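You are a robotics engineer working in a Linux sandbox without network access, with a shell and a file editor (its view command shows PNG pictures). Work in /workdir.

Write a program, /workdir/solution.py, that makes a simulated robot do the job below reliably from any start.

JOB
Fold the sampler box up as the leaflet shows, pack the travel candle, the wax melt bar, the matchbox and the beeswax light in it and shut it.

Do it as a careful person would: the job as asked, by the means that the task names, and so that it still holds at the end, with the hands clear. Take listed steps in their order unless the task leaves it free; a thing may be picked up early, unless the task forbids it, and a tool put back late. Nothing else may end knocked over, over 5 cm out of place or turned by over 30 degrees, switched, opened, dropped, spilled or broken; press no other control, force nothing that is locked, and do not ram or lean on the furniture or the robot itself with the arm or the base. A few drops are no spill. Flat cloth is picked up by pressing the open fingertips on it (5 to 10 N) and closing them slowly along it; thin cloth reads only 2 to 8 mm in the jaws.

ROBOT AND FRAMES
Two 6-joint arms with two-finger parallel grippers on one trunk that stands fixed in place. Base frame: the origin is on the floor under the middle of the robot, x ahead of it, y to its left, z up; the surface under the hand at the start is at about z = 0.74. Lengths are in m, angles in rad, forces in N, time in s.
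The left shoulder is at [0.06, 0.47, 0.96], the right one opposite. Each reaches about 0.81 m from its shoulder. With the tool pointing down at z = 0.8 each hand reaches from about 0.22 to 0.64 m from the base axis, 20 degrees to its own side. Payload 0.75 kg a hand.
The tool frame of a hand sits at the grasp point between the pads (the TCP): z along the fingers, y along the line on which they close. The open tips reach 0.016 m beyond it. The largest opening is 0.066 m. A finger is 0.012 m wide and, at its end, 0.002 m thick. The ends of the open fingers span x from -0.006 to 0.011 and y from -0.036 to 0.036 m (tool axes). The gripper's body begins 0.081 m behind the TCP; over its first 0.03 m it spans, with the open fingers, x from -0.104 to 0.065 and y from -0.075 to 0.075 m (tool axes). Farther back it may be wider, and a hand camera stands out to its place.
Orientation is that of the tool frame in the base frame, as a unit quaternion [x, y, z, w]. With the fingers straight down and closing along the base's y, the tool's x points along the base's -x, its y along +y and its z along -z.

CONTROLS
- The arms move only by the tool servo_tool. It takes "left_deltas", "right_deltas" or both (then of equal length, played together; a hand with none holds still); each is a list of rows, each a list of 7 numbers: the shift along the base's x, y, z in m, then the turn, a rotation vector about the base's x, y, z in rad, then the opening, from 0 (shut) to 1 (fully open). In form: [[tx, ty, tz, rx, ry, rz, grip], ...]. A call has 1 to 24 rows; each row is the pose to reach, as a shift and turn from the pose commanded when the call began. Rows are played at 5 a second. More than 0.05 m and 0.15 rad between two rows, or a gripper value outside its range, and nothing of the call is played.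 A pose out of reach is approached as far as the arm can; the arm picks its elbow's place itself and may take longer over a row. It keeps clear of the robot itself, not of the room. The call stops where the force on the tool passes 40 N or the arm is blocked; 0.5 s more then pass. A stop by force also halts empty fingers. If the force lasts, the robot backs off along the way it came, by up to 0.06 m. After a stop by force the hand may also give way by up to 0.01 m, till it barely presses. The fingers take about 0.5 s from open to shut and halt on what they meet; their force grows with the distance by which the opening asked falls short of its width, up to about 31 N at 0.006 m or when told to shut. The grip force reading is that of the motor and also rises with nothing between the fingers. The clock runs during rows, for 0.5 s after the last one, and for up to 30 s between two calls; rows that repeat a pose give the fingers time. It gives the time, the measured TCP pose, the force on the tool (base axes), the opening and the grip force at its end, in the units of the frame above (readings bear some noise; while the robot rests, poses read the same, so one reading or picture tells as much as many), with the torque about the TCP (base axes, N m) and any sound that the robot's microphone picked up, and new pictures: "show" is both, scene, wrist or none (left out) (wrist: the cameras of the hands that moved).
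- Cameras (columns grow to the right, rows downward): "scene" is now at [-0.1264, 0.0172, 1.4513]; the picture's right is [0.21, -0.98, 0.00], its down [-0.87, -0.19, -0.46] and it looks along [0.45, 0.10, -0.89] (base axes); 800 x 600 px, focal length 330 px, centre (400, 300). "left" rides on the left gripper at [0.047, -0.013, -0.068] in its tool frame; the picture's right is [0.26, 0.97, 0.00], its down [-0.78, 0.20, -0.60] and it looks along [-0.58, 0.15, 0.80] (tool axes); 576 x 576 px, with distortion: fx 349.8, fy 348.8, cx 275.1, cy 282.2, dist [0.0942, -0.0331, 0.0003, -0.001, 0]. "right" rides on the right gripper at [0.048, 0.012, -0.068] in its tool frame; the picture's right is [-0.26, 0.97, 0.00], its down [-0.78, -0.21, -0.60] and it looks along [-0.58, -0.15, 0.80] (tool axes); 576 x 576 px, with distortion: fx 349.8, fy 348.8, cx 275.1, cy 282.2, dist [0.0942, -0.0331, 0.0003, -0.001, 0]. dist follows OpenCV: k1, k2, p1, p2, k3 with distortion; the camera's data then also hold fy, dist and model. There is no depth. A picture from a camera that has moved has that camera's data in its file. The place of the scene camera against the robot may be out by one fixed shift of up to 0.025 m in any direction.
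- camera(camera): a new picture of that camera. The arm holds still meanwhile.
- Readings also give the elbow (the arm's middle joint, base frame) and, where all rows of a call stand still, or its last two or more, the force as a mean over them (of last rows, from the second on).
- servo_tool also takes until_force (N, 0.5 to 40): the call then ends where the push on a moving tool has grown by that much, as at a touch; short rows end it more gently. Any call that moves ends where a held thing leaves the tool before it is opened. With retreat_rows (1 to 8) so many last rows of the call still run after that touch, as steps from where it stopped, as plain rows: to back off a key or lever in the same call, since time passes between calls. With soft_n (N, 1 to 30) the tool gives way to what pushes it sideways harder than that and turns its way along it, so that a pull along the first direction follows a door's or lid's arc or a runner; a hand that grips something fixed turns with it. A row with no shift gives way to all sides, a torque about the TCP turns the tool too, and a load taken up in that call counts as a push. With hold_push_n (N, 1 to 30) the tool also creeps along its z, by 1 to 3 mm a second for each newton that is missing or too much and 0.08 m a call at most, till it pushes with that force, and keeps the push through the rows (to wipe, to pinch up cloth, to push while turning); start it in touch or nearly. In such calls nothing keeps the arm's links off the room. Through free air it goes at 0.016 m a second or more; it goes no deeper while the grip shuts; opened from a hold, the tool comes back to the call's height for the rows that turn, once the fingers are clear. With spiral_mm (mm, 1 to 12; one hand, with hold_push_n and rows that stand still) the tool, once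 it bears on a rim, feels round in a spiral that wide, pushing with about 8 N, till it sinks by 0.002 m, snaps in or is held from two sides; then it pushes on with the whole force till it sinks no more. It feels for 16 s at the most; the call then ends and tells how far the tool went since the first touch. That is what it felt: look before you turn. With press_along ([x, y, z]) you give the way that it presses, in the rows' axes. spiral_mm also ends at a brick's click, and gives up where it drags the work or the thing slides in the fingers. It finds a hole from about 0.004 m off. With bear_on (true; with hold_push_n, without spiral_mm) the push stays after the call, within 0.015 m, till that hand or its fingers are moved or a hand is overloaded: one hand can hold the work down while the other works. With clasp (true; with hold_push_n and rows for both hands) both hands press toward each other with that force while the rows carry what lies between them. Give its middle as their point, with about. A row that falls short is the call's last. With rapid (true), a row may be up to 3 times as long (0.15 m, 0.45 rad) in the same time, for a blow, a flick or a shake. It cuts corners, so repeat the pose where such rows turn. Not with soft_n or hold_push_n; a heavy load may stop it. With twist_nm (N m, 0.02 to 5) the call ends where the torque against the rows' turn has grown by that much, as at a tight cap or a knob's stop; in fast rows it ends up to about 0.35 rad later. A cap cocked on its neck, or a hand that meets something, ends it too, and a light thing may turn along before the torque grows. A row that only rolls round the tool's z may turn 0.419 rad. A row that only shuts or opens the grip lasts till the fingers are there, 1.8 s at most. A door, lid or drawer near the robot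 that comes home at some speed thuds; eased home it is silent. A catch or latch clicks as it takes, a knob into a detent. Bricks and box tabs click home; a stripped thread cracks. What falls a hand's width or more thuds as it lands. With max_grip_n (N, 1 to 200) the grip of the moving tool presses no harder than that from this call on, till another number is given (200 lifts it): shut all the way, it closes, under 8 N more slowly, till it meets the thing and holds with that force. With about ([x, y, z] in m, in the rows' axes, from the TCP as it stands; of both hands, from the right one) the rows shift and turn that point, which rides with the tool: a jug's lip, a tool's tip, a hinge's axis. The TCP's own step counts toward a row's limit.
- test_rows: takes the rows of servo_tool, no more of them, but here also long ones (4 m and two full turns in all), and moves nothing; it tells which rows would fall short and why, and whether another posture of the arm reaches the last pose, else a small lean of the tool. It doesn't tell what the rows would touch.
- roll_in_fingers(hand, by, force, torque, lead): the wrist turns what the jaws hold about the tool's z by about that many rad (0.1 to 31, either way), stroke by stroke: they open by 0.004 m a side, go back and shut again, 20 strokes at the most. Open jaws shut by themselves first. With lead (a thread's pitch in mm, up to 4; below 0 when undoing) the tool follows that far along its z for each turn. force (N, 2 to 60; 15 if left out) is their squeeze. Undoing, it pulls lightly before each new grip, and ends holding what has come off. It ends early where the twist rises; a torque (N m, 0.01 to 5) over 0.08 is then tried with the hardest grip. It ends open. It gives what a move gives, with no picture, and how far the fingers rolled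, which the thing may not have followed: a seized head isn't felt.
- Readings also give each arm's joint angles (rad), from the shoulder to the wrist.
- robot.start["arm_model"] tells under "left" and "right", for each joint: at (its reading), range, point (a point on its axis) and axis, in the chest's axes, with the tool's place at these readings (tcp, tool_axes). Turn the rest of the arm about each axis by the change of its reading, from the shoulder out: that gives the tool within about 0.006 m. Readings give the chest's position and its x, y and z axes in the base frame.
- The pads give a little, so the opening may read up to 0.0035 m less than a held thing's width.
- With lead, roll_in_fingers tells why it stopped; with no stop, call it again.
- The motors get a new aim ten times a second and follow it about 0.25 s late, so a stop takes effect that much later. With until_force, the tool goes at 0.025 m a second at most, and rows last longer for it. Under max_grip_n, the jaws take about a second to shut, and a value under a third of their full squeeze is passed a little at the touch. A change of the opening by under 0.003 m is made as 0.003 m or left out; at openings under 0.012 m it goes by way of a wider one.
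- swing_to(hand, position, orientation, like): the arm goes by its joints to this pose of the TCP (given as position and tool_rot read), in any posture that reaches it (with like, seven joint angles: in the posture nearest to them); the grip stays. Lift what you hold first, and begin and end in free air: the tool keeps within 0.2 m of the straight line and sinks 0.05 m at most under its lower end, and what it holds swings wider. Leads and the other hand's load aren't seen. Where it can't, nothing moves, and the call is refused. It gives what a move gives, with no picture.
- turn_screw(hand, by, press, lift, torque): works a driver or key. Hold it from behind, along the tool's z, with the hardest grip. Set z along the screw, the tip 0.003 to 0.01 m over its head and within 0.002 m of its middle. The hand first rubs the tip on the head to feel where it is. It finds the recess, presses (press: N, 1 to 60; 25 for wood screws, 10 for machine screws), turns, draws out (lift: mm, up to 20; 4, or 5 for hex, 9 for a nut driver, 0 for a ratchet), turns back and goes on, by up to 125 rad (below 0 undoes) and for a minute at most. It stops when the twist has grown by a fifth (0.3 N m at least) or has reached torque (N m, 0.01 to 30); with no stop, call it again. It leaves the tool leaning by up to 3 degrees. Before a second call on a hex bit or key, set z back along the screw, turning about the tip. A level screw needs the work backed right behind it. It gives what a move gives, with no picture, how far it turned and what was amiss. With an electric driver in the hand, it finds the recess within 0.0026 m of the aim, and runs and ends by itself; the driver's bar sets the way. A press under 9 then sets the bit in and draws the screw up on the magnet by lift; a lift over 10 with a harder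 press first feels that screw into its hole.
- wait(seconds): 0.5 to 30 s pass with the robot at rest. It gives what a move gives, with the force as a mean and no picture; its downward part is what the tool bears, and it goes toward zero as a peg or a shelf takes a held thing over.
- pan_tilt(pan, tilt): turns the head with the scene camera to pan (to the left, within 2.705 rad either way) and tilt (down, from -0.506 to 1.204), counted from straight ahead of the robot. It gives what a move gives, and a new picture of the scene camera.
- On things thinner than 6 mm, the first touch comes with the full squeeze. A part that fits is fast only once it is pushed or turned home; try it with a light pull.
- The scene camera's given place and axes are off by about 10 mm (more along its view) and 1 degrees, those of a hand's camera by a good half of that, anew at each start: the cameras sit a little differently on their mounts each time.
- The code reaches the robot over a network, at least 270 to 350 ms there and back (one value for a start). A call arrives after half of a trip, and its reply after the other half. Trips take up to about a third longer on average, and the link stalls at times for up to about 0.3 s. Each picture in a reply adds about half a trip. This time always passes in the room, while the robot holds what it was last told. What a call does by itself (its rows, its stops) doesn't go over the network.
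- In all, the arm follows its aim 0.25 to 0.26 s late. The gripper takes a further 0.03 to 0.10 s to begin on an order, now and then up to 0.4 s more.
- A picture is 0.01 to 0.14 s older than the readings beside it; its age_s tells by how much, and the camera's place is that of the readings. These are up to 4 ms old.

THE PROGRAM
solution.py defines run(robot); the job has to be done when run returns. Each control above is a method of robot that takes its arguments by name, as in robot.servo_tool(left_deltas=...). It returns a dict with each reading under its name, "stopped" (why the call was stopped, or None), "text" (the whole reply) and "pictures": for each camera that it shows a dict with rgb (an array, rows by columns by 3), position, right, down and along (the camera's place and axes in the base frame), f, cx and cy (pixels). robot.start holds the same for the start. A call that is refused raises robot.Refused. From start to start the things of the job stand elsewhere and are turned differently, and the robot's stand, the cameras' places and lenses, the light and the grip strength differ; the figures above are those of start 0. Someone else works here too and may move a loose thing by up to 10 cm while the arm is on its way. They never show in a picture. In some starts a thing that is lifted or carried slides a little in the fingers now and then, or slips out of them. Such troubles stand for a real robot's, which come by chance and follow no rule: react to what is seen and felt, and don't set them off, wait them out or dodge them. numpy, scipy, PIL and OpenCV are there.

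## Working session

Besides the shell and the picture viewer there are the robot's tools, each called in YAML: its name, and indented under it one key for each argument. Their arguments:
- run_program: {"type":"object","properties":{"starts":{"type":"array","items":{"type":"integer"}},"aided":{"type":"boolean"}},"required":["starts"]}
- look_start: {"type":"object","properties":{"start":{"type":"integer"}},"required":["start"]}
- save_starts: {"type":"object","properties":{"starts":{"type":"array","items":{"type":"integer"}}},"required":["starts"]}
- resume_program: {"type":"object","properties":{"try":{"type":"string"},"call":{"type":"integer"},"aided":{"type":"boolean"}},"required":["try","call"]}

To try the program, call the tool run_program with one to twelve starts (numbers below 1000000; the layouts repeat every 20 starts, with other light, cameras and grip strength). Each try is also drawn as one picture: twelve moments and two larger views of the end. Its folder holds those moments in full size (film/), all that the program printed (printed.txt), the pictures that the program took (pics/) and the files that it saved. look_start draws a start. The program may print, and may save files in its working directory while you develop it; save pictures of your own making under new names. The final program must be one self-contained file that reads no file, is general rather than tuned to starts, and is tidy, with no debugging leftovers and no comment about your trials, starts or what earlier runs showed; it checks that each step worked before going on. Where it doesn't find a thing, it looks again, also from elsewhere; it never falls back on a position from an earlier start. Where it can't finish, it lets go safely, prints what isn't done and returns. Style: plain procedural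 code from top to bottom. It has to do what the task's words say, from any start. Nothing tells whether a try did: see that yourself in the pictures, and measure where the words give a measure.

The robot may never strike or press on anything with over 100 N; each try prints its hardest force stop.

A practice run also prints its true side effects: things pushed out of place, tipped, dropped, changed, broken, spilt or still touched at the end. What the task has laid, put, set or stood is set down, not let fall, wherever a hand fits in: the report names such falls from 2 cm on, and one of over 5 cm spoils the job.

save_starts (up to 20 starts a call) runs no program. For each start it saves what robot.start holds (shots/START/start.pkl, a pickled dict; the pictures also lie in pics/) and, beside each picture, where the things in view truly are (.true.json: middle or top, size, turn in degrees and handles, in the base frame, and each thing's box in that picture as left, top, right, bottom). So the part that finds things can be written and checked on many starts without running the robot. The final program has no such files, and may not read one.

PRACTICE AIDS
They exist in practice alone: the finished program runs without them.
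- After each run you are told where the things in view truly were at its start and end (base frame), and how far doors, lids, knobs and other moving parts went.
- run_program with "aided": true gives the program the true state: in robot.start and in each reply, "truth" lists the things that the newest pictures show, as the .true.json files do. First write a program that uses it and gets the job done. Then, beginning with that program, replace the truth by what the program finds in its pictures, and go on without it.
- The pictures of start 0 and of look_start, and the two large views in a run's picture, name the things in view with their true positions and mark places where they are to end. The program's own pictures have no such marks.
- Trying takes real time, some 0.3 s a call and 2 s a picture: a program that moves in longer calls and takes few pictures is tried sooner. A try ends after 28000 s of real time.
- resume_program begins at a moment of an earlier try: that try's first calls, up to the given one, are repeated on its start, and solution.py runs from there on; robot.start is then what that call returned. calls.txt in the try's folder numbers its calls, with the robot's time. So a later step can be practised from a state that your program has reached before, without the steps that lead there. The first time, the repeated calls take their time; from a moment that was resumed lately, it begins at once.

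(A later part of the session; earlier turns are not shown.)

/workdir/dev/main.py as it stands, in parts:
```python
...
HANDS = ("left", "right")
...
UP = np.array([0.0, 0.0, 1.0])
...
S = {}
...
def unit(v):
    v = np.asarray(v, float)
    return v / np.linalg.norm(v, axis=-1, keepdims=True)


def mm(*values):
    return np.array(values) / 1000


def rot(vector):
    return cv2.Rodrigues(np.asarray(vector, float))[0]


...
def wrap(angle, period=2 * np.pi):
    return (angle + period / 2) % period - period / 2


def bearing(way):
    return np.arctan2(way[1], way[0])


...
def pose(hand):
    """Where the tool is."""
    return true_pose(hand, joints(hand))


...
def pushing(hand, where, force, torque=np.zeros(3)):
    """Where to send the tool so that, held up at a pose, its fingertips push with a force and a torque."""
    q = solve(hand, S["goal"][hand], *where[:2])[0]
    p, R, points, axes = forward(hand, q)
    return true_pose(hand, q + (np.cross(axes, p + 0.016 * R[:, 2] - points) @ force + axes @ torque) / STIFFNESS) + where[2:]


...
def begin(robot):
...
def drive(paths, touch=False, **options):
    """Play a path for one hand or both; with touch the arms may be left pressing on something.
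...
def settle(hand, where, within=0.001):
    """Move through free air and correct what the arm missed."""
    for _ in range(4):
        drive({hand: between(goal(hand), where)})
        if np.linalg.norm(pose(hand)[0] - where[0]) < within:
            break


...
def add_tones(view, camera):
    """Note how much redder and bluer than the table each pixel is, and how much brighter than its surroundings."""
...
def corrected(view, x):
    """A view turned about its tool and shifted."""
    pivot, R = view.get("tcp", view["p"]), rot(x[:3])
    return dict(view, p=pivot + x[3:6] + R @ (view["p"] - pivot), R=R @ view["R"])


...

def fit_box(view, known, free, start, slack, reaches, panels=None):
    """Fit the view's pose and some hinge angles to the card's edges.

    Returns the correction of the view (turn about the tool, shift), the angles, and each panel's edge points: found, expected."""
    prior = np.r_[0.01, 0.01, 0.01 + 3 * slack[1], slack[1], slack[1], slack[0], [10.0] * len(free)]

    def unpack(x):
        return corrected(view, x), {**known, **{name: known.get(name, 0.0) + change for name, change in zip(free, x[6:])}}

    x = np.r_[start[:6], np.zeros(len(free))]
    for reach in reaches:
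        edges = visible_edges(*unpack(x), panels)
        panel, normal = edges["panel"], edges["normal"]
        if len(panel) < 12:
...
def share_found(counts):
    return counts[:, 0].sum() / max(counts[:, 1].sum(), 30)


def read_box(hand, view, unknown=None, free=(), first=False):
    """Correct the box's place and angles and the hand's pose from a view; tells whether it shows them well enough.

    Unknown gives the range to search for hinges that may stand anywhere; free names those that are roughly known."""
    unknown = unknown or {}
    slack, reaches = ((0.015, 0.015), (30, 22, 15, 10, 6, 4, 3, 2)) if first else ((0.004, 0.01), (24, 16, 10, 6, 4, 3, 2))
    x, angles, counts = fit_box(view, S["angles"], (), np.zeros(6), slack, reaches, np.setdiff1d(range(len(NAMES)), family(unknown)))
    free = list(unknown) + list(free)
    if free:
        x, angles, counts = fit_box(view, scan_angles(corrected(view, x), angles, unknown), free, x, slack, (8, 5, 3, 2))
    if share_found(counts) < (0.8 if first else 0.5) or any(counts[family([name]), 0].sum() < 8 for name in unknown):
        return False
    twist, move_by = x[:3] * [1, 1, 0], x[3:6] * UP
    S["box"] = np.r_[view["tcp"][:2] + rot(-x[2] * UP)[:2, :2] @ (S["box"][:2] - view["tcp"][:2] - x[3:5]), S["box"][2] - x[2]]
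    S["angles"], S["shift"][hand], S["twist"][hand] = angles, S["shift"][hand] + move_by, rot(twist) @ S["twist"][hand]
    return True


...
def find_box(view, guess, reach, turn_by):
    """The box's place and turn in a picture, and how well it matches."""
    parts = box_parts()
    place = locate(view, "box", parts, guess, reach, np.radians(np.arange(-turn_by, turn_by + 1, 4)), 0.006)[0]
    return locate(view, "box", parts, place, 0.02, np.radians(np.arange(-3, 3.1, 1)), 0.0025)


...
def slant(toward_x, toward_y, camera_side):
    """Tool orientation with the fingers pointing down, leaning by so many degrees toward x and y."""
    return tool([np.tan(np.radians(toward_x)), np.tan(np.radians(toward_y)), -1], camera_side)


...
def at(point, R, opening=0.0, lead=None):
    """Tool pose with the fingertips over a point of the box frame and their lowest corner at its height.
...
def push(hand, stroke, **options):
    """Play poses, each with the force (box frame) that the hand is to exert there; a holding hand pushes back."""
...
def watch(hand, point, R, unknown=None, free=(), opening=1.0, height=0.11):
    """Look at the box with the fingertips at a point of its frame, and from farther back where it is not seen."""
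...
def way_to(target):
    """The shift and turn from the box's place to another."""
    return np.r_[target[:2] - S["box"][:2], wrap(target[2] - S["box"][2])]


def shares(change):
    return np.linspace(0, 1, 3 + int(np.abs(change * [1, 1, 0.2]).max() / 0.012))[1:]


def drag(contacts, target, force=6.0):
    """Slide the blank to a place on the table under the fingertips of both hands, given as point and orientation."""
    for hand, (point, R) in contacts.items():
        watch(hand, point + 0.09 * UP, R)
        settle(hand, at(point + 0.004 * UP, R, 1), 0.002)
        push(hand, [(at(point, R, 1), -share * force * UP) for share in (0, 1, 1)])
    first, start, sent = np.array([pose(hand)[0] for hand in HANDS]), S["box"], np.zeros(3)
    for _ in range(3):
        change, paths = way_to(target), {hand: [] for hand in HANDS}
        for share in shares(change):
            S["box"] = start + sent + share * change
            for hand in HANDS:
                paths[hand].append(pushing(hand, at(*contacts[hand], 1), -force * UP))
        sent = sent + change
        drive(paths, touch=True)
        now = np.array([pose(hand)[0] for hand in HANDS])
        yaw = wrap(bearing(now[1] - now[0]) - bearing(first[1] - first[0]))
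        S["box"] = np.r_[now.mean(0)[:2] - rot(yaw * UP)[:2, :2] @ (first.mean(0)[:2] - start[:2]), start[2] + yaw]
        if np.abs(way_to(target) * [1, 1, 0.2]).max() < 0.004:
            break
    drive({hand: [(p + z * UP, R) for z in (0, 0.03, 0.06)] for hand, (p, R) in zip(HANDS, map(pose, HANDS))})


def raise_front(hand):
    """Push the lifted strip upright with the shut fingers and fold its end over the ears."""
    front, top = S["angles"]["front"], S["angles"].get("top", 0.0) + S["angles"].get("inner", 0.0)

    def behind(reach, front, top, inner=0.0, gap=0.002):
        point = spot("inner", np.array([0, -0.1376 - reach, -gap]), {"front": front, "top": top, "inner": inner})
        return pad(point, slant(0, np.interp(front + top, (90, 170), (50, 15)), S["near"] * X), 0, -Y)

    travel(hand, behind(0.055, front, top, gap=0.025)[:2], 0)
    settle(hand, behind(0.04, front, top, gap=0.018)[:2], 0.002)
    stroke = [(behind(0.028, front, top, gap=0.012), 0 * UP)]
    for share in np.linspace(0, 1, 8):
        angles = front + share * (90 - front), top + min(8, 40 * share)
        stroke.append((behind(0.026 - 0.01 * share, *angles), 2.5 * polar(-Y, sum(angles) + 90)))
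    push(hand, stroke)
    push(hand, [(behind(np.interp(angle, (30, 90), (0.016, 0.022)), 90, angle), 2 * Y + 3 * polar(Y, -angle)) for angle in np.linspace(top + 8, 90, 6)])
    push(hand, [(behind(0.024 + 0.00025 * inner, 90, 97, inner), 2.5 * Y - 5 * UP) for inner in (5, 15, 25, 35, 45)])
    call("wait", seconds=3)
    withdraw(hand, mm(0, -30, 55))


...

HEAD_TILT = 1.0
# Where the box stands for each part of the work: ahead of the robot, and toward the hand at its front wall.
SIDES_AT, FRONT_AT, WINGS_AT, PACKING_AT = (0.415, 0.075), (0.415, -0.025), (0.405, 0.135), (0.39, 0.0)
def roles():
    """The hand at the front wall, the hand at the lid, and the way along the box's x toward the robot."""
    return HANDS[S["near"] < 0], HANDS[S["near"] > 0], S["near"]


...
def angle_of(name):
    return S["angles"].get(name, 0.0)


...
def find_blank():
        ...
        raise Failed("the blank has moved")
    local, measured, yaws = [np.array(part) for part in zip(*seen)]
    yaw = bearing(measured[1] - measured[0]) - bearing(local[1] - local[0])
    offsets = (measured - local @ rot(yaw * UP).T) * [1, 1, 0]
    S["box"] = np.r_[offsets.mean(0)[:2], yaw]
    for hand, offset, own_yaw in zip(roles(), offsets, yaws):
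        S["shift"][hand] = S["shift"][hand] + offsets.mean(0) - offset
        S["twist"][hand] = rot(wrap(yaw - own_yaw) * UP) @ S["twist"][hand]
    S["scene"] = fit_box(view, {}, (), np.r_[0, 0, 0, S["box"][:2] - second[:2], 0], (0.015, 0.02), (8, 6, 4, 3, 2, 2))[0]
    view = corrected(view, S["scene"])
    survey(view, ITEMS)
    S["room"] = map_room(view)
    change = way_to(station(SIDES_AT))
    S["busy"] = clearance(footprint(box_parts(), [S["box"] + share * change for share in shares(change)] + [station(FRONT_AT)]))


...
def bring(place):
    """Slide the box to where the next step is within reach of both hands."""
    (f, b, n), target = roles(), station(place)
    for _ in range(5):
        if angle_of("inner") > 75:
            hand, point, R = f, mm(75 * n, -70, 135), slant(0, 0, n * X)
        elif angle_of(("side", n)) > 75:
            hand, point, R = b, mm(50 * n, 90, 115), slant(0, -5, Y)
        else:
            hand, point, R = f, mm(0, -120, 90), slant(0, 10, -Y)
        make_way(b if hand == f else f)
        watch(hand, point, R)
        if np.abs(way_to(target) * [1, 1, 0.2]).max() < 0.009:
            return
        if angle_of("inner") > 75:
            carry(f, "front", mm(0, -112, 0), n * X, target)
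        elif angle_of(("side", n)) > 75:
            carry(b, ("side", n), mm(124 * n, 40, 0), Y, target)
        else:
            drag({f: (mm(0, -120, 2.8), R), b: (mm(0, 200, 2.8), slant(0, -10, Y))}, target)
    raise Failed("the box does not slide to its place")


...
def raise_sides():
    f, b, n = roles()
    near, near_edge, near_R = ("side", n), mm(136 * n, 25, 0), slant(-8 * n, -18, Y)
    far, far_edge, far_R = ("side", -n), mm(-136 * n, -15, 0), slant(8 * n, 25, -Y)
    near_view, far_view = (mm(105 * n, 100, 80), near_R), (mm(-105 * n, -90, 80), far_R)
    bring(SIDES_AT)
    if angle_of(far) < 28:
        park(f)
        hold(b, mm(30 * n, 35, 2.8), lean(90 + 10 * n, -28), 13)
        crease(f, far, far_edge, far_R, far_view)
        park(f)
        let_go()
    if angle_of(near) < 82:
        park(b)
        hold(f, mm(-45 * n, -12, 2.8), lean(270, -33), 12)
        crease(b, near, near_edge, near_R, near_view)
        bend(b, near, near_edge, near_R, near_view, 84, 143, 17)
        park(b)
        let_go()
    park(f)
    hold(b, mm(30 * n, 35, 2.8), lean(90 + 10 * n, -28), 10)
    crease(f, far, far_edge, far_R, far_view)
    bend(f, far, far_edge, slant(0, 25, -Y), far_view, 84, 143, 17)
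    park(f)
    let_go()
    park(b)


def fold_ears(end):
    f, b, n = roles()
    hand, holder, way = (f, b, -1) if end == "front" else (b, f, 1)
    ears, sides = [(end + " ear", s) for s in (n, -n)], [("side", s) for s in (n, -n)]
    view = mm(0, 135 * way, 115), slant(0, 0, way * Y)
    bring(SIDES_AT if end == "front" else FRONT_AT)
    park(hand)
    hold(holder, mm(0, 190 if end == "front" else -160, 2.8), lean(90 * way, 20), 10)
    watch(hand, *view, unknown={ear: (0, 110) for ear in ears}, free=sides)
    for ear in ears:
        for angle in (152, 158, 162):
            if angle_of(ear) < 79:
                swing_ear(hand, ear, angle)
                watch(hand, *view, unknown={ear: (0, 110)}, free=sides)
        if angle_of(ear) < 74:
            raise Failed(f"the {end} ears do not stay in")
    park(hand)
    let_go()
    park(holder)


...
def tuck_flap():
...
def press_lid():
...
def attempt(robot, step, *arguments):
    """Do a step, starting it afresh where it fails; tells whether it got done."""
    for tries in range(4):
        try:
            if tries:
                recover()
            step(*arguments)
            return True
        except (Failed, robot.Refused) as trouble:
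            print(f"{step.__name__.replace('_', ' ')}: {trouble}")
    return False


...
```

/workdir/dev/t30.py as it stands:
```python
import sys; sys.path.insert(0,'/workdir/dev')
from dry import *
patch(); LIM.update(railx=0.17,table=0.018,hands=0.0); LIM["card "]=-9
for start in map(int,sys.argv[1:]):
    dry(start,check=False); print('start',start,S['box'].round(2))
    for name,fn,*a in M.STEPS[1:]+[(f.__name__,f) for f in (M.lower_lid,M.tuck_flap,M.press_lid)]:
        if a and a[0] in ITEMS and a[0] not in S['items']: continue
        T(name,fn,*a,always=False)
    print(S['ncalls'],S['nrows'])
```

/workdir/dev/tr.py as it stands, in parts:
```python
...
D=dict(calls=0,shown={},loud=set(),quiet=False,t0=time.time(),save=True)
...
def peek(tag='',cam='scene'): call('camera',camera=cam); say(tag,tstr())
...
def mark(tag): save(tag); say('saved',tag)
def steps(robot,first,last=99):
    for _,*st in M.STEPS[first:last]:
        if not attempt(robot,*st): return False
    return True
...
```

run_program:
  starts: [1,4,18]
  aided: true

```text
start 1: the program ran to its end; ended at 369 s after 194 calls; force stops 0; side effects: none; picture: runs/092_start1/film.png
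truly, at the start (base frame, m): sampler box middle [0.482, -0.072, 0.741], turned 29.0 degrees; travel candle middle [0.351, -0.288, 0.75], turned -129.0 degrees; sampler box inside top [0.481, -0.07, 0.743], turned 29.0 degrees; wax melt bar middle [0.398, -0.398, 0.749], turned 7.0 degrees; matchbox middle [0.568, -0.365, 0.748], turned 47.0 degrees; beeswax light middle [0.467, 0.344, 0.749], turned 11.0 degrees; sampler box left front ear middle [0.438, -0.22, 0.741], turned to -0.0 degrees (shut 90.0, open 0.0); sampler box left lid wing middle [0.291, 0.062, 0.741], turned to 0.0 degrees (shut 90.0, open 0.0); sampler box left back ear middle [0.333, -0.034, 0.741], turned to 0.0 degrees (shut 90.0, open 0.0); sampler box lid middle [0.38, 0.109, 0.741], turned to 0.0 degrees (shut 90.0, open 0.0); sampler box back wall middle [0.43, 0.021, 0.741], turned to -0.0 degrees (shut 90.0, open 0.0); sampler box inner wall middle [0.561, -0.213, 0.741], turned to 0.0 degrees (shut 90.0, open 0.0); sampler box left side middle [0.385, -0.127, 0.741], turned to 0.0 degrees (shut 90.0, open 0.0); sampler box wall top middle [0.548, -0.189, 0.741], turned to -0.0 degrees (shut 90.0, open 0.0); sampler box front wall middle [0.534, -0.164, 0.741], turned to -0.0 degrees (shut 90.0, open 0.0); sampler box lid flap middle [0.333, 0.193, 0.741], turned to 0.0 degrees (shut 90.0, open 0.0)
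truly, at the end (base frame, m): sampler box middle [0.416, -0.078, 0.741], turned -1.0 degrees; travel candle middle [0.316, -0.323, 0.75], turned -129.0 degrees; sampler box inside top [0.416, -0.076, 0.743], turned -1.0 degrees; wax melt bar middle [0.398, -0.398, 0.749], turned 7.0 degrees; matchbox middle [0.568, -0.365, 0.748], turned 47.0 degrees; beeswax light middle [0.471, 0.407, 0.749], turned 18.0 degrees; sampler box inner wall middle [0.413, -0.239, 0.742], turned to -0.1 degrees (shut 90.0, open 0.0); sampler box lid flap middle [0.422, 0.226, 0.742], turned to 0.1 degrees (shut 90.0, open 0.0); sampler box wall top middle [0.414, -0.212, 0.742], turned to 0.4 degrees (shut 90.0, open 0.0); sampler box front wall middle [0.414, -0.184, 0.742], turned to 0.0 degrees (shut 90.0, open 0.0); sampler box left front ear middle [0.319, -0.183, 0.765], turned to -12.4 degrees (shut 90.0, open 0.0); sampler box right front ear middle [0.519, -0.181, 0.766], turned to -38.9 degrees (shut 90.0, open 0.0); sampler box lid middle [0.421, 0.129, 0.742], turned to -0.0 degrees (shut 90.0, open 0.0); sampler box left lid wing middle [0.32, 0.135, 0.742], turned to 0.2 degrees (shut 90.0, open 0.0); sampler box right lid wing middle [0.521, 0.131, 0.742], turned to 0.2 degrees (shut 90.0, open 0.0); sampler box left side middle [0.328, -0.076, 0.766], turned to 85.2 degrees (shut 90.0, open 0.0)
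truly, parts that move: sampler box left front ear turns from 90 (shut) to 0 (open) degrees: -0 at the start, -29.2 to 0.1 on the way, -12.4 at the end; sampler box left lid wing turns from 90 (shut) to 0 (open) degrees: 0 at the start, 0 to 0.2 on the way, 0.2 at the end; sampler box left back ear turns from 90 (shut) to 0 (open) degrees: 0 at the start, -29.1 to 0.2 on the way, -12.4 at the end; sampler box lid turns from 90 (shut) to 0 (open) degrees: 0 at the start, -0.2 to 0 on the way, -0 at the end; sampler box back wall turns from 90 (shut) to 0 (open) degrees: -0 at the start, -0.1 to 0.2 on the way, 0 at the end; sampler box inner wall turns from 90 (shut) to 0 (open) degrees: 0 at the start, -0.1 to 0 on the way, -0.1 at the end; sampler box left side turns from 90 (shut) to 0 (open) degrees: 0 at the start, 0 to 147.2 on the way, 85.2 at the end; sampler box wall top turns from 90 (shut) to 0 (open) degrees: -0 at the start, -0 to 0.7 on the way, 0.4 at the end
#0 == find_blank t=0 real=0
#3 find_box 0.95 (486 -78 28) T: box=(482 -72 0 29)
#5 mount 1.00
#7 mount 0.94
#9 find_box 0.95 (486 -78 28) 
#9 == clear_away wax melt bar t=22 real=31
#9 == clear_away matchbox t=22 real=31
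#9 == clear_away travel candle t=22 real=31
#21 == clear_away beeswax light t=42 real=57
#33 == raise_sides t=63 real=82
#108 look r 1.00 r=(0 -0 -2) d=(5 -1 3) side+=0/0 T: box=(418 -78 0 2) 
#118 look r 0.99 r=(-0 -0 0) d=(1 -1 -0) side+=10/10  
#128 look r 0.89 r=(-0 0 1) d=(2 -5 2) side+=36/38 T: box=(415 -76 0 1) 
#142 look l 1.00 r=(-1 0 1) d=(-11 -8 3) side-=-0/0  
#149 look l 0.99 r=(-0 -0 1) d=(-2 -0 0) side-=4/4  
#159 look l 0.96 r=(0 0 1) d=(-4 1 1) side-=31/32 T: box=(418 -78 0 0) 
#170 look l 0.71 r=(-0 -0 -0) d=(0 1 -0) side-=85/85 T:bear-=-12 
#182 look r 0.99 r=(0 -0 -2) d=(1 -6 -2) side+=37/38 T:fear-=-12 
#190 look r 0.67 r=(0 -0 1) d=(2 2 -1) side+=91/91 T:fear+=-39 bear+=-39 
#194 saved z

start 4: the program ran to its end; ended at 571 s after 356 calls; force stops 0; side effects: none; picture: runs/092_start4/film.png
truly, at the start (base frame, m): sampler box middle [0.453, 0.16, 0.741], turned 168.0 degrees; travel candle middle [0.602, -0.297, 0.75], turned 148.0 degrees; sampler box inside top [0.452, 0.158, 0.743], turned 168.0 degrees; wax melt bar middle [0.513, -0.352, 0.749], turned -99.0 degrees; matchbox middle [0.359, -0.276, 0.748], turned -160.0 degrees; beeswax light middle [0.444, 0.404, 0.749], turned -39.0 degrees; sampler box right back ear middle [0.323, 0.079, 0.741], turned to 0.0 degrees (shut 90.0, open 0.0); sampler box right side middle [0.344, 0.182, 0.741], turned to 0.0 degrees (shut 90.0, open 0.0); sampler box back wall middle [0.431, 0.056, 0.741], turned to -0.0 degrees (shut 90.0, open 0.0); sampler box right lid wing middle [0.312, -0.026, 0.741], turned to 0.0 degrees (shut 90.0, open 0.0); sampler box lid middle [0.411, -0.043, 0.741], turned to 0.0 degrees (shut 90.0, open 0.0); sampler box right front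 ear middle [0.366, 0.287, 0.741], turned to -0.0 degrees (shut 90.0, open 0.0); sampler box lid flap middle [0.392, -0.138, 0.741], turned to 0.0 degrees (shut 90.0, open 0.0); sampler box front wall middle [0.474, 0.264, 0.741], turned to -0.0 degrees (shut 90.0, open 0.0); sampler box left back ear middle [0.54, 0.034, 0.741], turned to 0.0 degrees (shut 90.0, open 0.0); sampler box left side middle [0.562, 0.138, 0.741], turned to 0.0 degrees (shut 90.0, open 0.0)
truly, at the end (base frame, m): sampler box middle [0.42, 0.077, 0.742], turned 178.0 degrees; travel candle middle [0.602, -0.297, 0.75], turned 148.0 degrees; sampler box inside top [0.42, 0.076, 0.743], turned 178.0 degrees; wax melt bar middle [0.551, -0.392, 0.749], turned -173.0 degrees; matchbox middle [0.36, -0.413, 0.748], turned -170.0 degrees; beeswax light middle [0.444, 0.404, 0.749], turned -39.0 degrees; sampler box lid middle [0.414, -0.13, 0.741], turned to 0.0 degrees (shut 90.0, open 0.0); sampler box front wall middle [0.423, 0.183, 0.742], turned to -0.0 degrees (shut 90.0, open 0.0); sampler box wall top middle [0.424, 0.211, 0.742], turned to 0.7 degrees (shut 90.0, open 0.0); sampler box inner wall middle [0.425, 0.239, 0.742], turned to -0.0 degrees (shut 90.0, open 0.0); sampler box back wall middle [0.417, -0.029, 0.741], turned to 0.0 degrees (shut 90.0, open 0.0); sampler box left lid wing middle [0.515, -0.136, 0.742], turned to 0.2 degrees (shut 90.0, open 0.0); sampler box right lid wing middle [0.313, -0.13, 0.742], turned to 0.1 degrees (shut 90.0, open 0.0); sampler box lid flap middle [0.411, -0.226, 0.742], turned to 0.2 degrees (shut 90.0, open 0.0); sampler box left front ear middle [0.534, 0.181, 0.742], turned to 0.0 degrees (shut 90.0, open 0.0); sampler box right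 front ear middle [0.312, 0.188, 0.742], turned to 0.0 degrees (shut 90.0, open 0.0)
truly, parts that move: sampler box right back ear turns from 90 (shut) to 0 (open) degrees: 0 at the start, 0 to 0 on the way, 0 at the end; sampler box right side turns from 90 (shut) to 0 (open) degrees: 0 at the start, 0 to 0 on the way, 0 at the end; sampler box back wall turns from 90 (shut) to 0 (open) degrees: -0 at the start, -0.1 to -0 on the way, 0 at the end; sampler box right lid wing turns from 90 (shut) to 0 (open) degrees: 0 at the start, 0 to 0.1 on the way, 0.1 at the end; sampler box lid turns from 90 (shut) to 0 (open) degrees: 0 at the start, 0 to 0.1 on the way, 0 at the end; sampler box right front ear turns from 90 (shut) to 0 (open) degrees: -0 at the start, -0 to 0.1 on the way, 0 at the end; sampler box lid flap turns from 90 (shut) to 0 (open) degrees: 0 at the start, 0 to 0.2 on the way, 0.2 at the end; sampler box front wall turns from 90 (shut) to 0 (open) degrees: -0 at the start, -0.1 to -0 on the way, -0 at the end
#0 == find_blank t=0 real=0
#3 find_box 0.92 (455 154 169) T: box=(453 160 0 168)
#5 mount 0.94
#7 mount 1.00
#9 find_box 0.92 (455 154 169) 
#9 == clear_away wax melt bar t=20 real=30
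#21 == clear_away matchbox t=44 real=61
#33 == clear_away travel candle t=65 real=87
#33 == clear_away beeswax light t=65 real=87
#33 == raise_sides t=65 real=87
raise sides: the box does not slide to its place
#114 find_box 0.95 (430 72 177) T: box=(427 76 1 177)
raise sides: the box does not slide to its place
#193 find_box 0.93 (424 72 -182) T: box=(422 76 1 178)
raise sides: the box does not slide to its place
#277 find_box 0.94 (430 72 177) T: box=(426 76 1 177)
raise sides: the box does not slide to its place
#356 saved z

start 18: the program ran to its end; ended at 94 s after 50 calls; force stops 0; side effects: none; picture: runs/092_start18/film.png
truly, at the start (base frame, m): sampler box middle [0.33, 0.031, 0.741], turned 175.0 degrees; travel candle middle [0.303, -0.377, 0.75], turned 62.0 degrees; sampler box inside top [0.33, 0.029, 0.743], turned 175.0 degrees; wax melt bar middle [0.657, -0.252, 0.749], turned 48.0 degrees; matchbox middle [0.478, -0.328, 0.748], turned -47.0 degrees; beeswax light middle [0.55, 0.284, 0.749], turned 149.0 degrees; sampler box front wall middle [0.339, 0.137, 0.741], turned to -0.0 degrees (shut 90.0, open 0.0); sampler box wall top middle [0.341, 0.164, 0.741], turned to -0.0 degrees (shut 90.0, open 0.0); sampler box left side middle [0.441, 0.022, 0.741], turned to 0.0 degrees (shut 90.0, open 0.0); sampler box left front ear middle [0.449, 0.129, 0.741], turned to -0.0 degrees (shut 90.0, open 0.0); sampler box inner wall middle [0.343, 0.192, 0.741], turned to 0.0 degrees (shut 90.0, open 0.0); sampler box right side middle [0.219, 0.04, 0.741], turned to 0.0 degrees (shut 90.0, open 0.0); sampler box right front ear middle [0.228, 0.147, 0.741], turned to -0.0 degrees (shut 90.0, open 0.0); sampler box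 back wall middle [0.321, -0.075, 0.741], turned to -0.0 degrees (shut 90.0, open 0.0); sampler box left back ear middle [0.432, -0.084, 0.741], turned to 0.0 degrees (shut 90.0, open 0.0); sampler box right back ear middle [0.211, -0.066, 0.741], turned to 0.0 degrees (shut 90.0, open 0.0)
truly, at the end (base frame, m): sampler box middle [0.33, 0.031, 0.741], turned 175.0 degrees; travel candle middle [0.303, -0.377, 0.75], turned 62.0 degrees; sampler box inside top [0.33, 0.029, 0.743], turned 175.0 degrees; wax melt bar middle [0.657, -0.252, 0.749], turned 48.0 degrees; matchbox middle [0.478, -0.328, 0.748], turned -47.0 degrees; beeswax light middle [0.55, 0.284, 0.749], turned 149.0 degrees; sampler box inner wall middle [0.343, 0.192, 0.741], turned to 0.0 degrees (shut 90.0, open 0.0); sampler box wall top middle [0.341, 0.164, 0.741], turned to -0.0 degrees (shut 90.0, open 0.0); sampler box front wall middle [0.339, 0.137, 0.741], turned to -0.0 degrees (shut 90.0, open 0.0); sampler box lid middle [0.313, -0.176, 0.741], turned to 0.0 degrees (shut 90.0, open 0.0); sampler box right lid wing middle [0.212, -0.171, 0.741], turned to 0.0 degrees (shut 90.0, open 0.0); sampler box right front ear middle [0.228, 0.147, 0.741], turned to -0.0 degrees (shut 90.0, open 0.0); sampler box back wall middle [0.321, -0.075, 0.741], turned to -0.0 degrees (shut 90.0, open 0.0); sampler box left front ear middle [0.449, 0.129, 0.741], turned to -0.0 degrees (shut 90.0, open 0.0); sampler box lid flap middle [0.305, -0.272, 0.741], turned to 0.0 degrees (shut 90.0, open 0.0); sampler box right back ear middle [0.211, -0.066, 0.741], turned to 0.0 degrees (shut 90.0, open 0.0)
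truly, parts that move: sampler box front wall turns from 90 (shut) to 0 (open) degrees: -0 at the start, -0 to -0 on the way, -0 at the end; sampler box wall top turns from 90 (shut) to 0 (open) degrees: -0 at the start, -0 to -0 on the way, -0 at the end; sampler box left side turns from 90 (shut) to 0 (open) degrees: 0 at the start, 0 to 0 on the way, 0 at the end; sampler box left front ear turns from 90 (shut) to 0 (open) degrees: -0 at the start, -0 to -0 on the way, -0 at the end; sampler box inner wall turns from 90 (shut) to 0 (open) degrees: 0 at the start, 0 to 0 on the way, 0 at the end; sampler box right side turns from 90 (shut) to 0 (open) degrees: 0 at the start, 0 to 0 on the way, 0 at the end; sampler box right front ear turns from 90 (shut) to 0 (open) degrees: -0 at the start, -0 to -0 on the way, -0 at the end; sampler box back wall turns from 90 (shut) to 0 (open) degrees: -0 at the start, -0 to -0 on the way, -0 at the end
#0 == find_blank t=0 real=0
#3 find_box 0.84 (312 34 175) T: box=(330 31 0 175)
#5 mount 0.87
#7 mount 0.97
#7 look r 0.25 FAILED r=(1 1 -2) d=(-7 15 19)   
#7 find_box 0.50 (332 -29 186) 
#7 look r 0.70 FAILED r=(3 2 4) d=(19 -55 10)   
#9 look r 0.26 FAILED r=(2 1 -5) d=(-13 7 13)   
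#9 find_box 0.46 (326 -32 188) 
#9 look r 0.55 FAILED r=(2 1 4) d=(9 -56 15)   
#11 look r 0.20 FAILED r=(-0 1 1) d=(3 20 23)   
#11 find_box 0.53 (336 -29 185) 
#11 look r 0.77 FAILED r=(4 3 4) d=(22 -56 7)   
find blank: the right camera does not show the blank
#16 find_box 0.84 (312 34 175) 
#20 look r 0.22 FAILED r=(1 0 -3) d=(-11 18 17)   
#20 find_box 0.50 (330 -30 186) 
#20 look r 0.70 FAILED r=(3 2 4) d=(15 -55 11)   
#22 look r 0.28 FAILED r=(1 1 -4) d=(-9 8 16)   
#22 find_box 0.46 (325 -31 188) 
#22 look r 0.51 FAILED r=(2 1 4) d=(12 -54 10)   
#24 look r 0.20 FAILED r=(0 1 1) d=(4 21 20)   
#24 find_box 0.54 (336 -27 186) 
#24 look r 0.79 FAILED r=(4 3 5) d=(24 -54 8)   
find blank: the right camera does not show the blank
#29 find_box 0.84 (312 34 175) 
#33 look r 0.23 FAILED r=(1 0 -3) d=(-12 18 17)   
#33 find_box 0.50 (330 -30 186) 
#33 look r 0.60 FAILED r=(3 2 3) d=(13 -55 12)   
#35 look r 0.25 FAILED r=(1 1 -3) d=(-5 7 16)   
#35 find_box 0.46 (325 -34 188) 
#35 look r 0.53 FAILED r=(2 1 4) d=(11 -59 13)   
#37 look r 0.22 FAILED r=(0 1 1) d=(3 21 21)   
#37 find_box 0.54 (337 -28 186) 
#37 look r 0.76 FAILED r=(4 3 5) d=(25 -53 6)   
find blank: the right camera does not show the blank
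#42 find_box 0.84 (312 34 175) 
#46 look r 0.24 FAILED r=(1 1 -3) d=(-10 14 18)   
#46 find_box 0.50 (330 -30 185) 
#46 look r 0.72 FAILED r=(3 2 4) d=(17 -56 10)   
#48 look r 0.26 FAILED r=(1 1 -3) d=(-7 8 17)   
#48 find_box 0.46 (328 -31 186) 
#48 look r 0.56 FAILED r=(3 2 4) d=(15 -59 11)   
#50 look r 0.19 FAILED r=(0 1 1) d=(3 21 19)   
#50 find_box 0.54 (337 -27 185) 
#50 look r 0.79 FAILED r=(4 3 5) d=(26 -53 7)   
find blank: the right camera does not show the blank
#50 saved z
```

```bash
cd /workdir; for r in runs/092_start*; do stat -c '%y %n' $r/state_0.pkl $r/state_z.pkl; done; cat dev/mont.py | head -20; python3 - <<'E'
import cv2,numpy as np
ims=[cv2.imread(f'/workdir/runs/092_start18/fit{n}.jpg') for n in ('0005l','0007r','0011r')]
cv2.imwrite('/workdir/pics/m.png',np.hstack(ims))
E
```

```text
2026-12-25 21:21:50.258919184 +0000 runs/092_start1/state_0.pkl
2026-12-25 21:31:09.248686326 +0000 runs/092_start1/state_z.pkl
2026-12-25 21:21:47.089573653 +0000 runs/092_start18/state_0.pkl
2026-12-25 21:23:54.494695479 +0000 runs/092_start18/state_z.pkl
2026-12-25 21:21:49.968851111 +0000 runs/092_start4/state_0.pkl
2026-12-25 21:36:35.212897447 +0000 runs/092_start4/state_z.pkl
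import sys,glob,cv2,numpy as np
# usage: mont.py rundir(or 'last') cols scale names...
d=sys.argv[1]
if d=='last': d=sorted(glob.glob('/workdir/runs/*'))[-1]
elif not d.startswith('/'): d=glob.glob('/workdir/runs/'+d+'*')[0]
cols=int(sys.argv[2]); sc=float(sys.argv[3]); names=sys.argv[4:]
fs=[]
for n in names:
    if n.startswith('last'):
        fs+=sorted(glob.glob(d+'/pics/*.png'))[-int(n[4:]):]
    else: fs+=sorted(glob.glob(d+'/pics/'+n+'*.png')) or sorted(glob.glob(d+'/'+n+'*.png')) or sorted(glob.glob(d+'/'+n+'*.jpg'))
ims=[]
for f in fs:
    im=cv2.imread(f)
    if im.shape[:2]==(600,800): im=im[100:484,208:592]
    im=cv2.resize(im,(576,576),interpolation=cv2.INTER_CUBIC)
    im=(255*(im/255.)**0.75).astype(np.uint8)
    im=cv2.resize(im,None,fx=sc,fy=sc,interpolation=cv2.INTER_AREA if sc<1 else cv2.INTER_CUBIC)
    cv2.putText(im,f.split('/')[-1][:-4],(4,16),0,0.55,(0,255,255),2); ims.append(im)
while len(ims)%cols: ims.append(ims[0]*0)
```

View /workdir/pics/m.png

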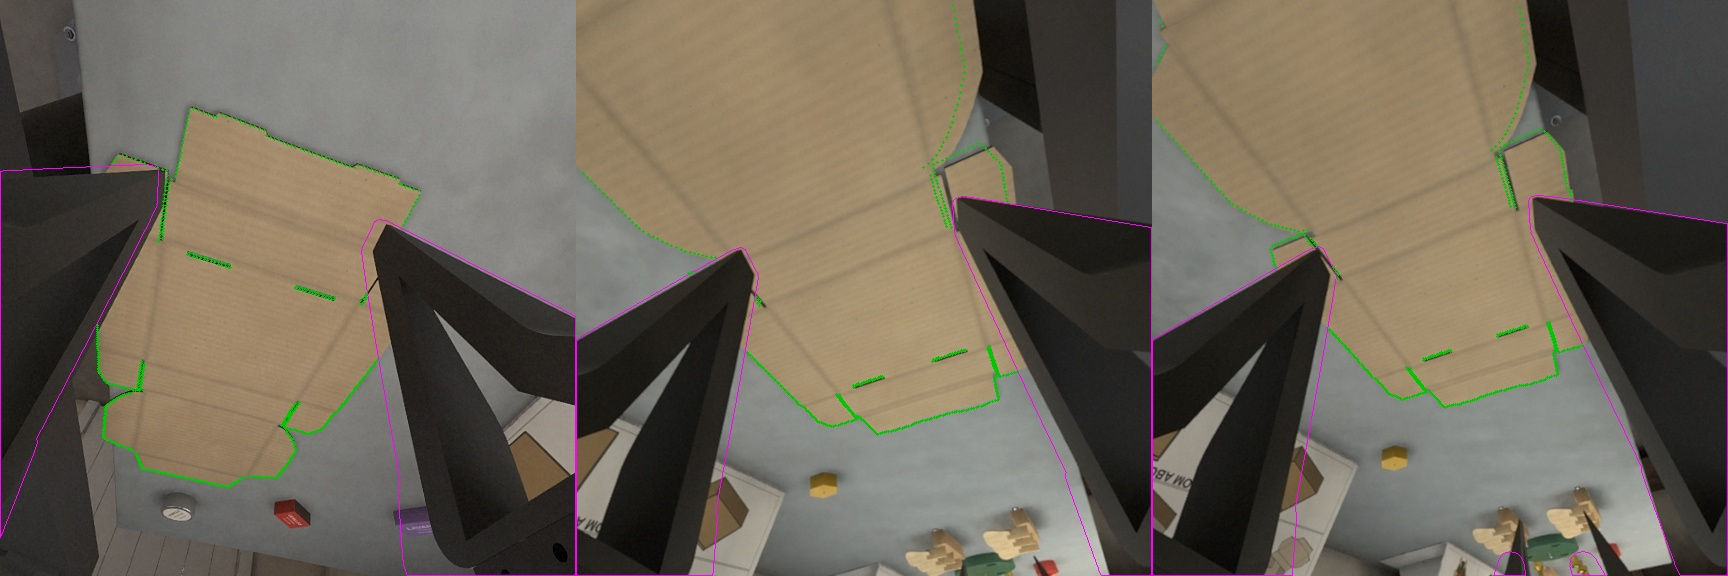

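```bash
cd /workdir; python3 - <<'E'
s=open('dev/main.py').read()
s=s.replace('''    prior = np.r_[0.01, 0.01, 0.01 + 3 * slack[1], slack[1], slack[1], slack[0], [10.0] * len(free)]
''','''    prior = np.r_[slack, [10.0] * len(free)]
''')
s=s.replace('''    slack, reaches = ((0.015, 0.015), (30, 22, 15, 10, 6, 4, 3, 2)) if first else ((0.004, 0.01), (24, 16, 10, 6, 4, 3, 2))
''','''    slack, reaches = (LOOSE, (40, 30, 30, 22, 22, 15, 10, 6, 4, 3, 2)) if first else (TIGHT, (24, 16, 10, 6, 4, 3, 2))
''')
s=s.replace('''def fit_box(''','''# How far a view may be out before and after its camera is set right: turns about x, y and z, then shifts along them.
LOOSE, TIGHT = (0.06, 0.06, 0.08, 0.025, 0.025, 0.012), (0.01, 0.01, 0.04, 0.01, 0.01, 0.004)


def fit_box(''')
s=s.replace('''(0.015, 0.02), (8, 6, 4, 3, 2, 2))[0]''','''(0.01, 0.01, 0.07, 0.02, 0.02, 0.015), (8, 6, 4, 3, 2, 2))[0]''')
open('dev/main.py','w').write(s)
E
cat > dev/t37.py <<'E'
import sys; sys.path.insert(0,'/workdir/dev')
import main as M,pickle,glob,time
from main import *
def load(f):
    keep,A,box,names,TA,tb,unknown=pickle.load(open(f,'rb')); v=dict(keep); rgb=cv2.GaussianBlur(v['rgb'].astype(np.float32),(0,0),0.7)
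    v.update(light=np.log(rgb.mean(2)+12),grey=rgb.mean(2),arm=v['arm'].astype(np.float32)); S.update(table={'c':v['table']},angles=dict(A),box=box.copy(),shift={'c':np.zeros(3)},twist={'c':np.eye(3)}); add_tones(v,'c'); return v,A,box,TA,tb,unknown
if __name__=='__main__':
  rng=np.random.default_rng(0)
  for f in sorted(glob.glob('/workdir/runs/092*/views/000[57]*')+glob.glob('/workdir/runs/086*/views/000[57]*')):
    v,A,box,TA,tb,_=load(f); S['box']=tb.copy(); R=(40,30,30,22,22,15,10,6,4,3,2)
    x,a,c=fit_box(v,{},(),np.zeros(6),LOOSE,R); s0=share_found(c); v0=corrected(v,x); v0['tcp']=v['tcp']+x[3:6]; out=[]
    t0=time.time()
    for k in range(12):
        e=np.r_[np.radians(7)*unit(rng.normal(size=3)),rng.normal(size=3)*[0.015,0.015,0.006]]; w=corrected(v0,e); w['tcp']=v0['tcp']+e[3:]
        S['box']=tb.copy(); s=share_found(fit_box(w,{},(),np.zeros(6),LOOSE,R)[2]); o=f'{s:.2f}'
        if s<0.8:
            S['box']=find_box(w,tb,0.12,16)[0]; o+=f'>{share_found(fit_box(w,{},(),np.zeros(6),LOOSE,R)[2]):.2f}'
        out.append(o)
    print(f[14:25],f[-9:-4],f'{s0:.2f}',np.degrees(x[:3]).round(1),(x[3:]*1000).round(),*out,f'{(time.time()-t0)/12:.1f}s')
E
python3 dev/t37.py
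```

```text
086_start0/ 0005l 0.99 [ 1.  -0.6 -3.3] [-0.  2.  1.] 0.99 0.16>0.99 0.99 0.99 0.99 0.99 0.17>0.99 0.99 0.99 0.99 0.99 0.99 0.5s
086_start0/ 0007r 0.99 [-2.2 -3.5  4.4] [ 1.  4. -0.] 0.99 0.99 0.99 0.99 0.98 0.98 0.40>0.98 0.99 0.99 0.23>0.98 0.99 0.99 0.4s
092_start1/ 0005r 0.99 [ 3.8  0.9 -0.6] [ 1. -3.  1.] 0.99 0.99 0.99 0.99 0.99 0.99 0.99 0.99 0.99 0.99 0.99 0.99 0.4s
092_start1/ 0007l 0.99 [-0.6 -2.6 -2.9] [-2. -5.  1.] 0.99 0.99 0.99 0.15>0.99 0.39>0.99 0.99 0.99 0.99 0.99 0.99 0.99 0.99 0.4s
092_start18 0005l 0.98 [-0.6  4.   3.3] [0. 9. 1.] 0.98 0.98 0.19>0.97 0.98 0.98 0.98 0.98 0.98 0.98 0.98 0.97 0.97 0.4s
092_start18 0007r 0.98 [ 5.4  3.3 -5.3] [-8.  4.  3.] 0.98 0.99 0.99 0.99 0.99 0.99 0.99 0.99 0.25>0.99 0.98 0.98 0.98 0.3s
092_start4/ 0005l 0.94 [ 3.7 -2.3 -1.7] [1. 2. 0.] 0.94 0.21>0.94 0.94 0.94 0.94 0.94 0.94 0.94 0.94 0.94 0.94 0.94 0.5s
092_start4/ 0007r 0.99 [ 3.9  1.7 -1.7] [-4.  3.  3.] 0.99 0.99 0.99 0.99 0.99 0.99 0.99 0.99 0.99 0.99 0.99 0.99 0.3s
```

```bash
cd /workdir; python3 - <<'E'
s=open('dev/main.py').read()
a=s.index('def drag('); b=s.index('def raise_front(')
s=s[:a]+'''def drag(contacts, target, force=6.0):
    """Slide the blank to a place on the table under the fingertips of both hands, given as point and orientation."""
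    held = {}
    for hand, (point, R) in contacts.items():
        watch(hand, point + 0.09 * UP, R)
        settle(hand, at(point + 0.004 * UP, R, 1), 0.002)
        held[hand] = at(point, R, 1)
        push(hand, [(held[hand], -share * force * UP) for share in (0, 1, 1)])
    first, start, sent = np.array([pose(hand)[0] for hand in HANDS]), S["box"], np.zeros(3)

    def moved(p, R, change):
        middle, turned = start * [1, 1, 0], rot(change[2] * UP)
        return middle + change * [1, 1, 0] + turned @ (p - middle), turned @ R

    for _ in range(3):
        change = way_to(target)
        drive({hand: [pushing(hand, moved(*held[hand], sent + share * change), -force * UP) for share in shares(change)]
               for hand in HANDS}, touch=True)
        sent, now = sent + change, np.array([pose(hand)[0] for hand in HANDS])
        yaw = wrap(bearing(now[1] - now[0]) - bearing(first[1] - first[0]))
        S["box"] = np.r_[now.mean(0)[:2] - rot(yaw * UP)[:2, :2] @ (first.mean(0)[:2] - start[:2]), start[2] + yaw]
        if np.abs(way_to(target) * [1, 1, 0.2]).max() < 0.004:
            break
    drive({hand: [(p + z * UP, R) for z in (0, 0.03, 0.06)] for hand, (p, R) in zip(HANDS, map(pose, HANDS))})


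'''+s[b:]
s=s.replace('''            drag({f: (mm(0, -120, 2.8), R), b: (mm(0, 200, 2.8), slant(0, -10, Y))}, target)''','''            drag({b: (mm(0, 200, 2.8), slant(0, -10, Y)), f: (mm(0, -120, 2.8), R)}, target)''')
s=s.replace('''    for _ in range(5):
        if angle_of("inner") > 75:''','''    for near_enough in (0.011, 0.011, 0.014, 0.018, 0.022):
        if angle_of("inner") > 75:''')
s=s.replace('''        if np.abs(way_to(target) * [1, 1, 0.2]).max() < 0.009:
            return''','''        if np.abs(way_to(target) * [1, 1, 0.2]).max() < near_enough:
            return''')
s=s.replace('84, 143, 17)','84, 143, 14)')
s=s.replace('''unknown={ear: (0, 110) for ear in ears}, free=sides)''','''unknown={ear: (-50, 110) for ear in ears}, free=sides)''')
s=s.replace('''    for tries in range(4):''','''    for tries in range(TRIES):''').replace('''HEAD_TILT = 1.0
''','''HEAD_TILT, TRIES = 1.0, 4
''')
open('dev/main.py','w').write(s)
E
cd dev; python3 t30.py 0 1 18 4; cd ..; cat > solution.py <<'E'
import sys; sys.path.insert(0,'/workdir/dev')
from tr import *
@guarded
def run(robot):
    M.begin(robot); D.update(force=33); M.TRIES=2
    if steps(robot,0,15):
        D.update(loud={'lower_lid'},chunk=7,camera='scene')
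        if steps(robot,15):
            peek('lowered'); mark('c'); D.update(loud={'tuck_flap','press_lid'},chunk=3,camera=roles()[0])
            M.tuck_flap(); peek('tucked'); mark('d')
            M.press_lid(); peek('pressed')
    print('\n'*1500,'end')
E
```

```text
start 0 [ 0.47  0.06 -3.09]
402 3128
start 1 [ 0.48 -0.07  0.51]
400 3065
start 18 [0.33 0.03 3.05]
402 3129
start 4 [0.45 0.16 2.93]
402 3138
```

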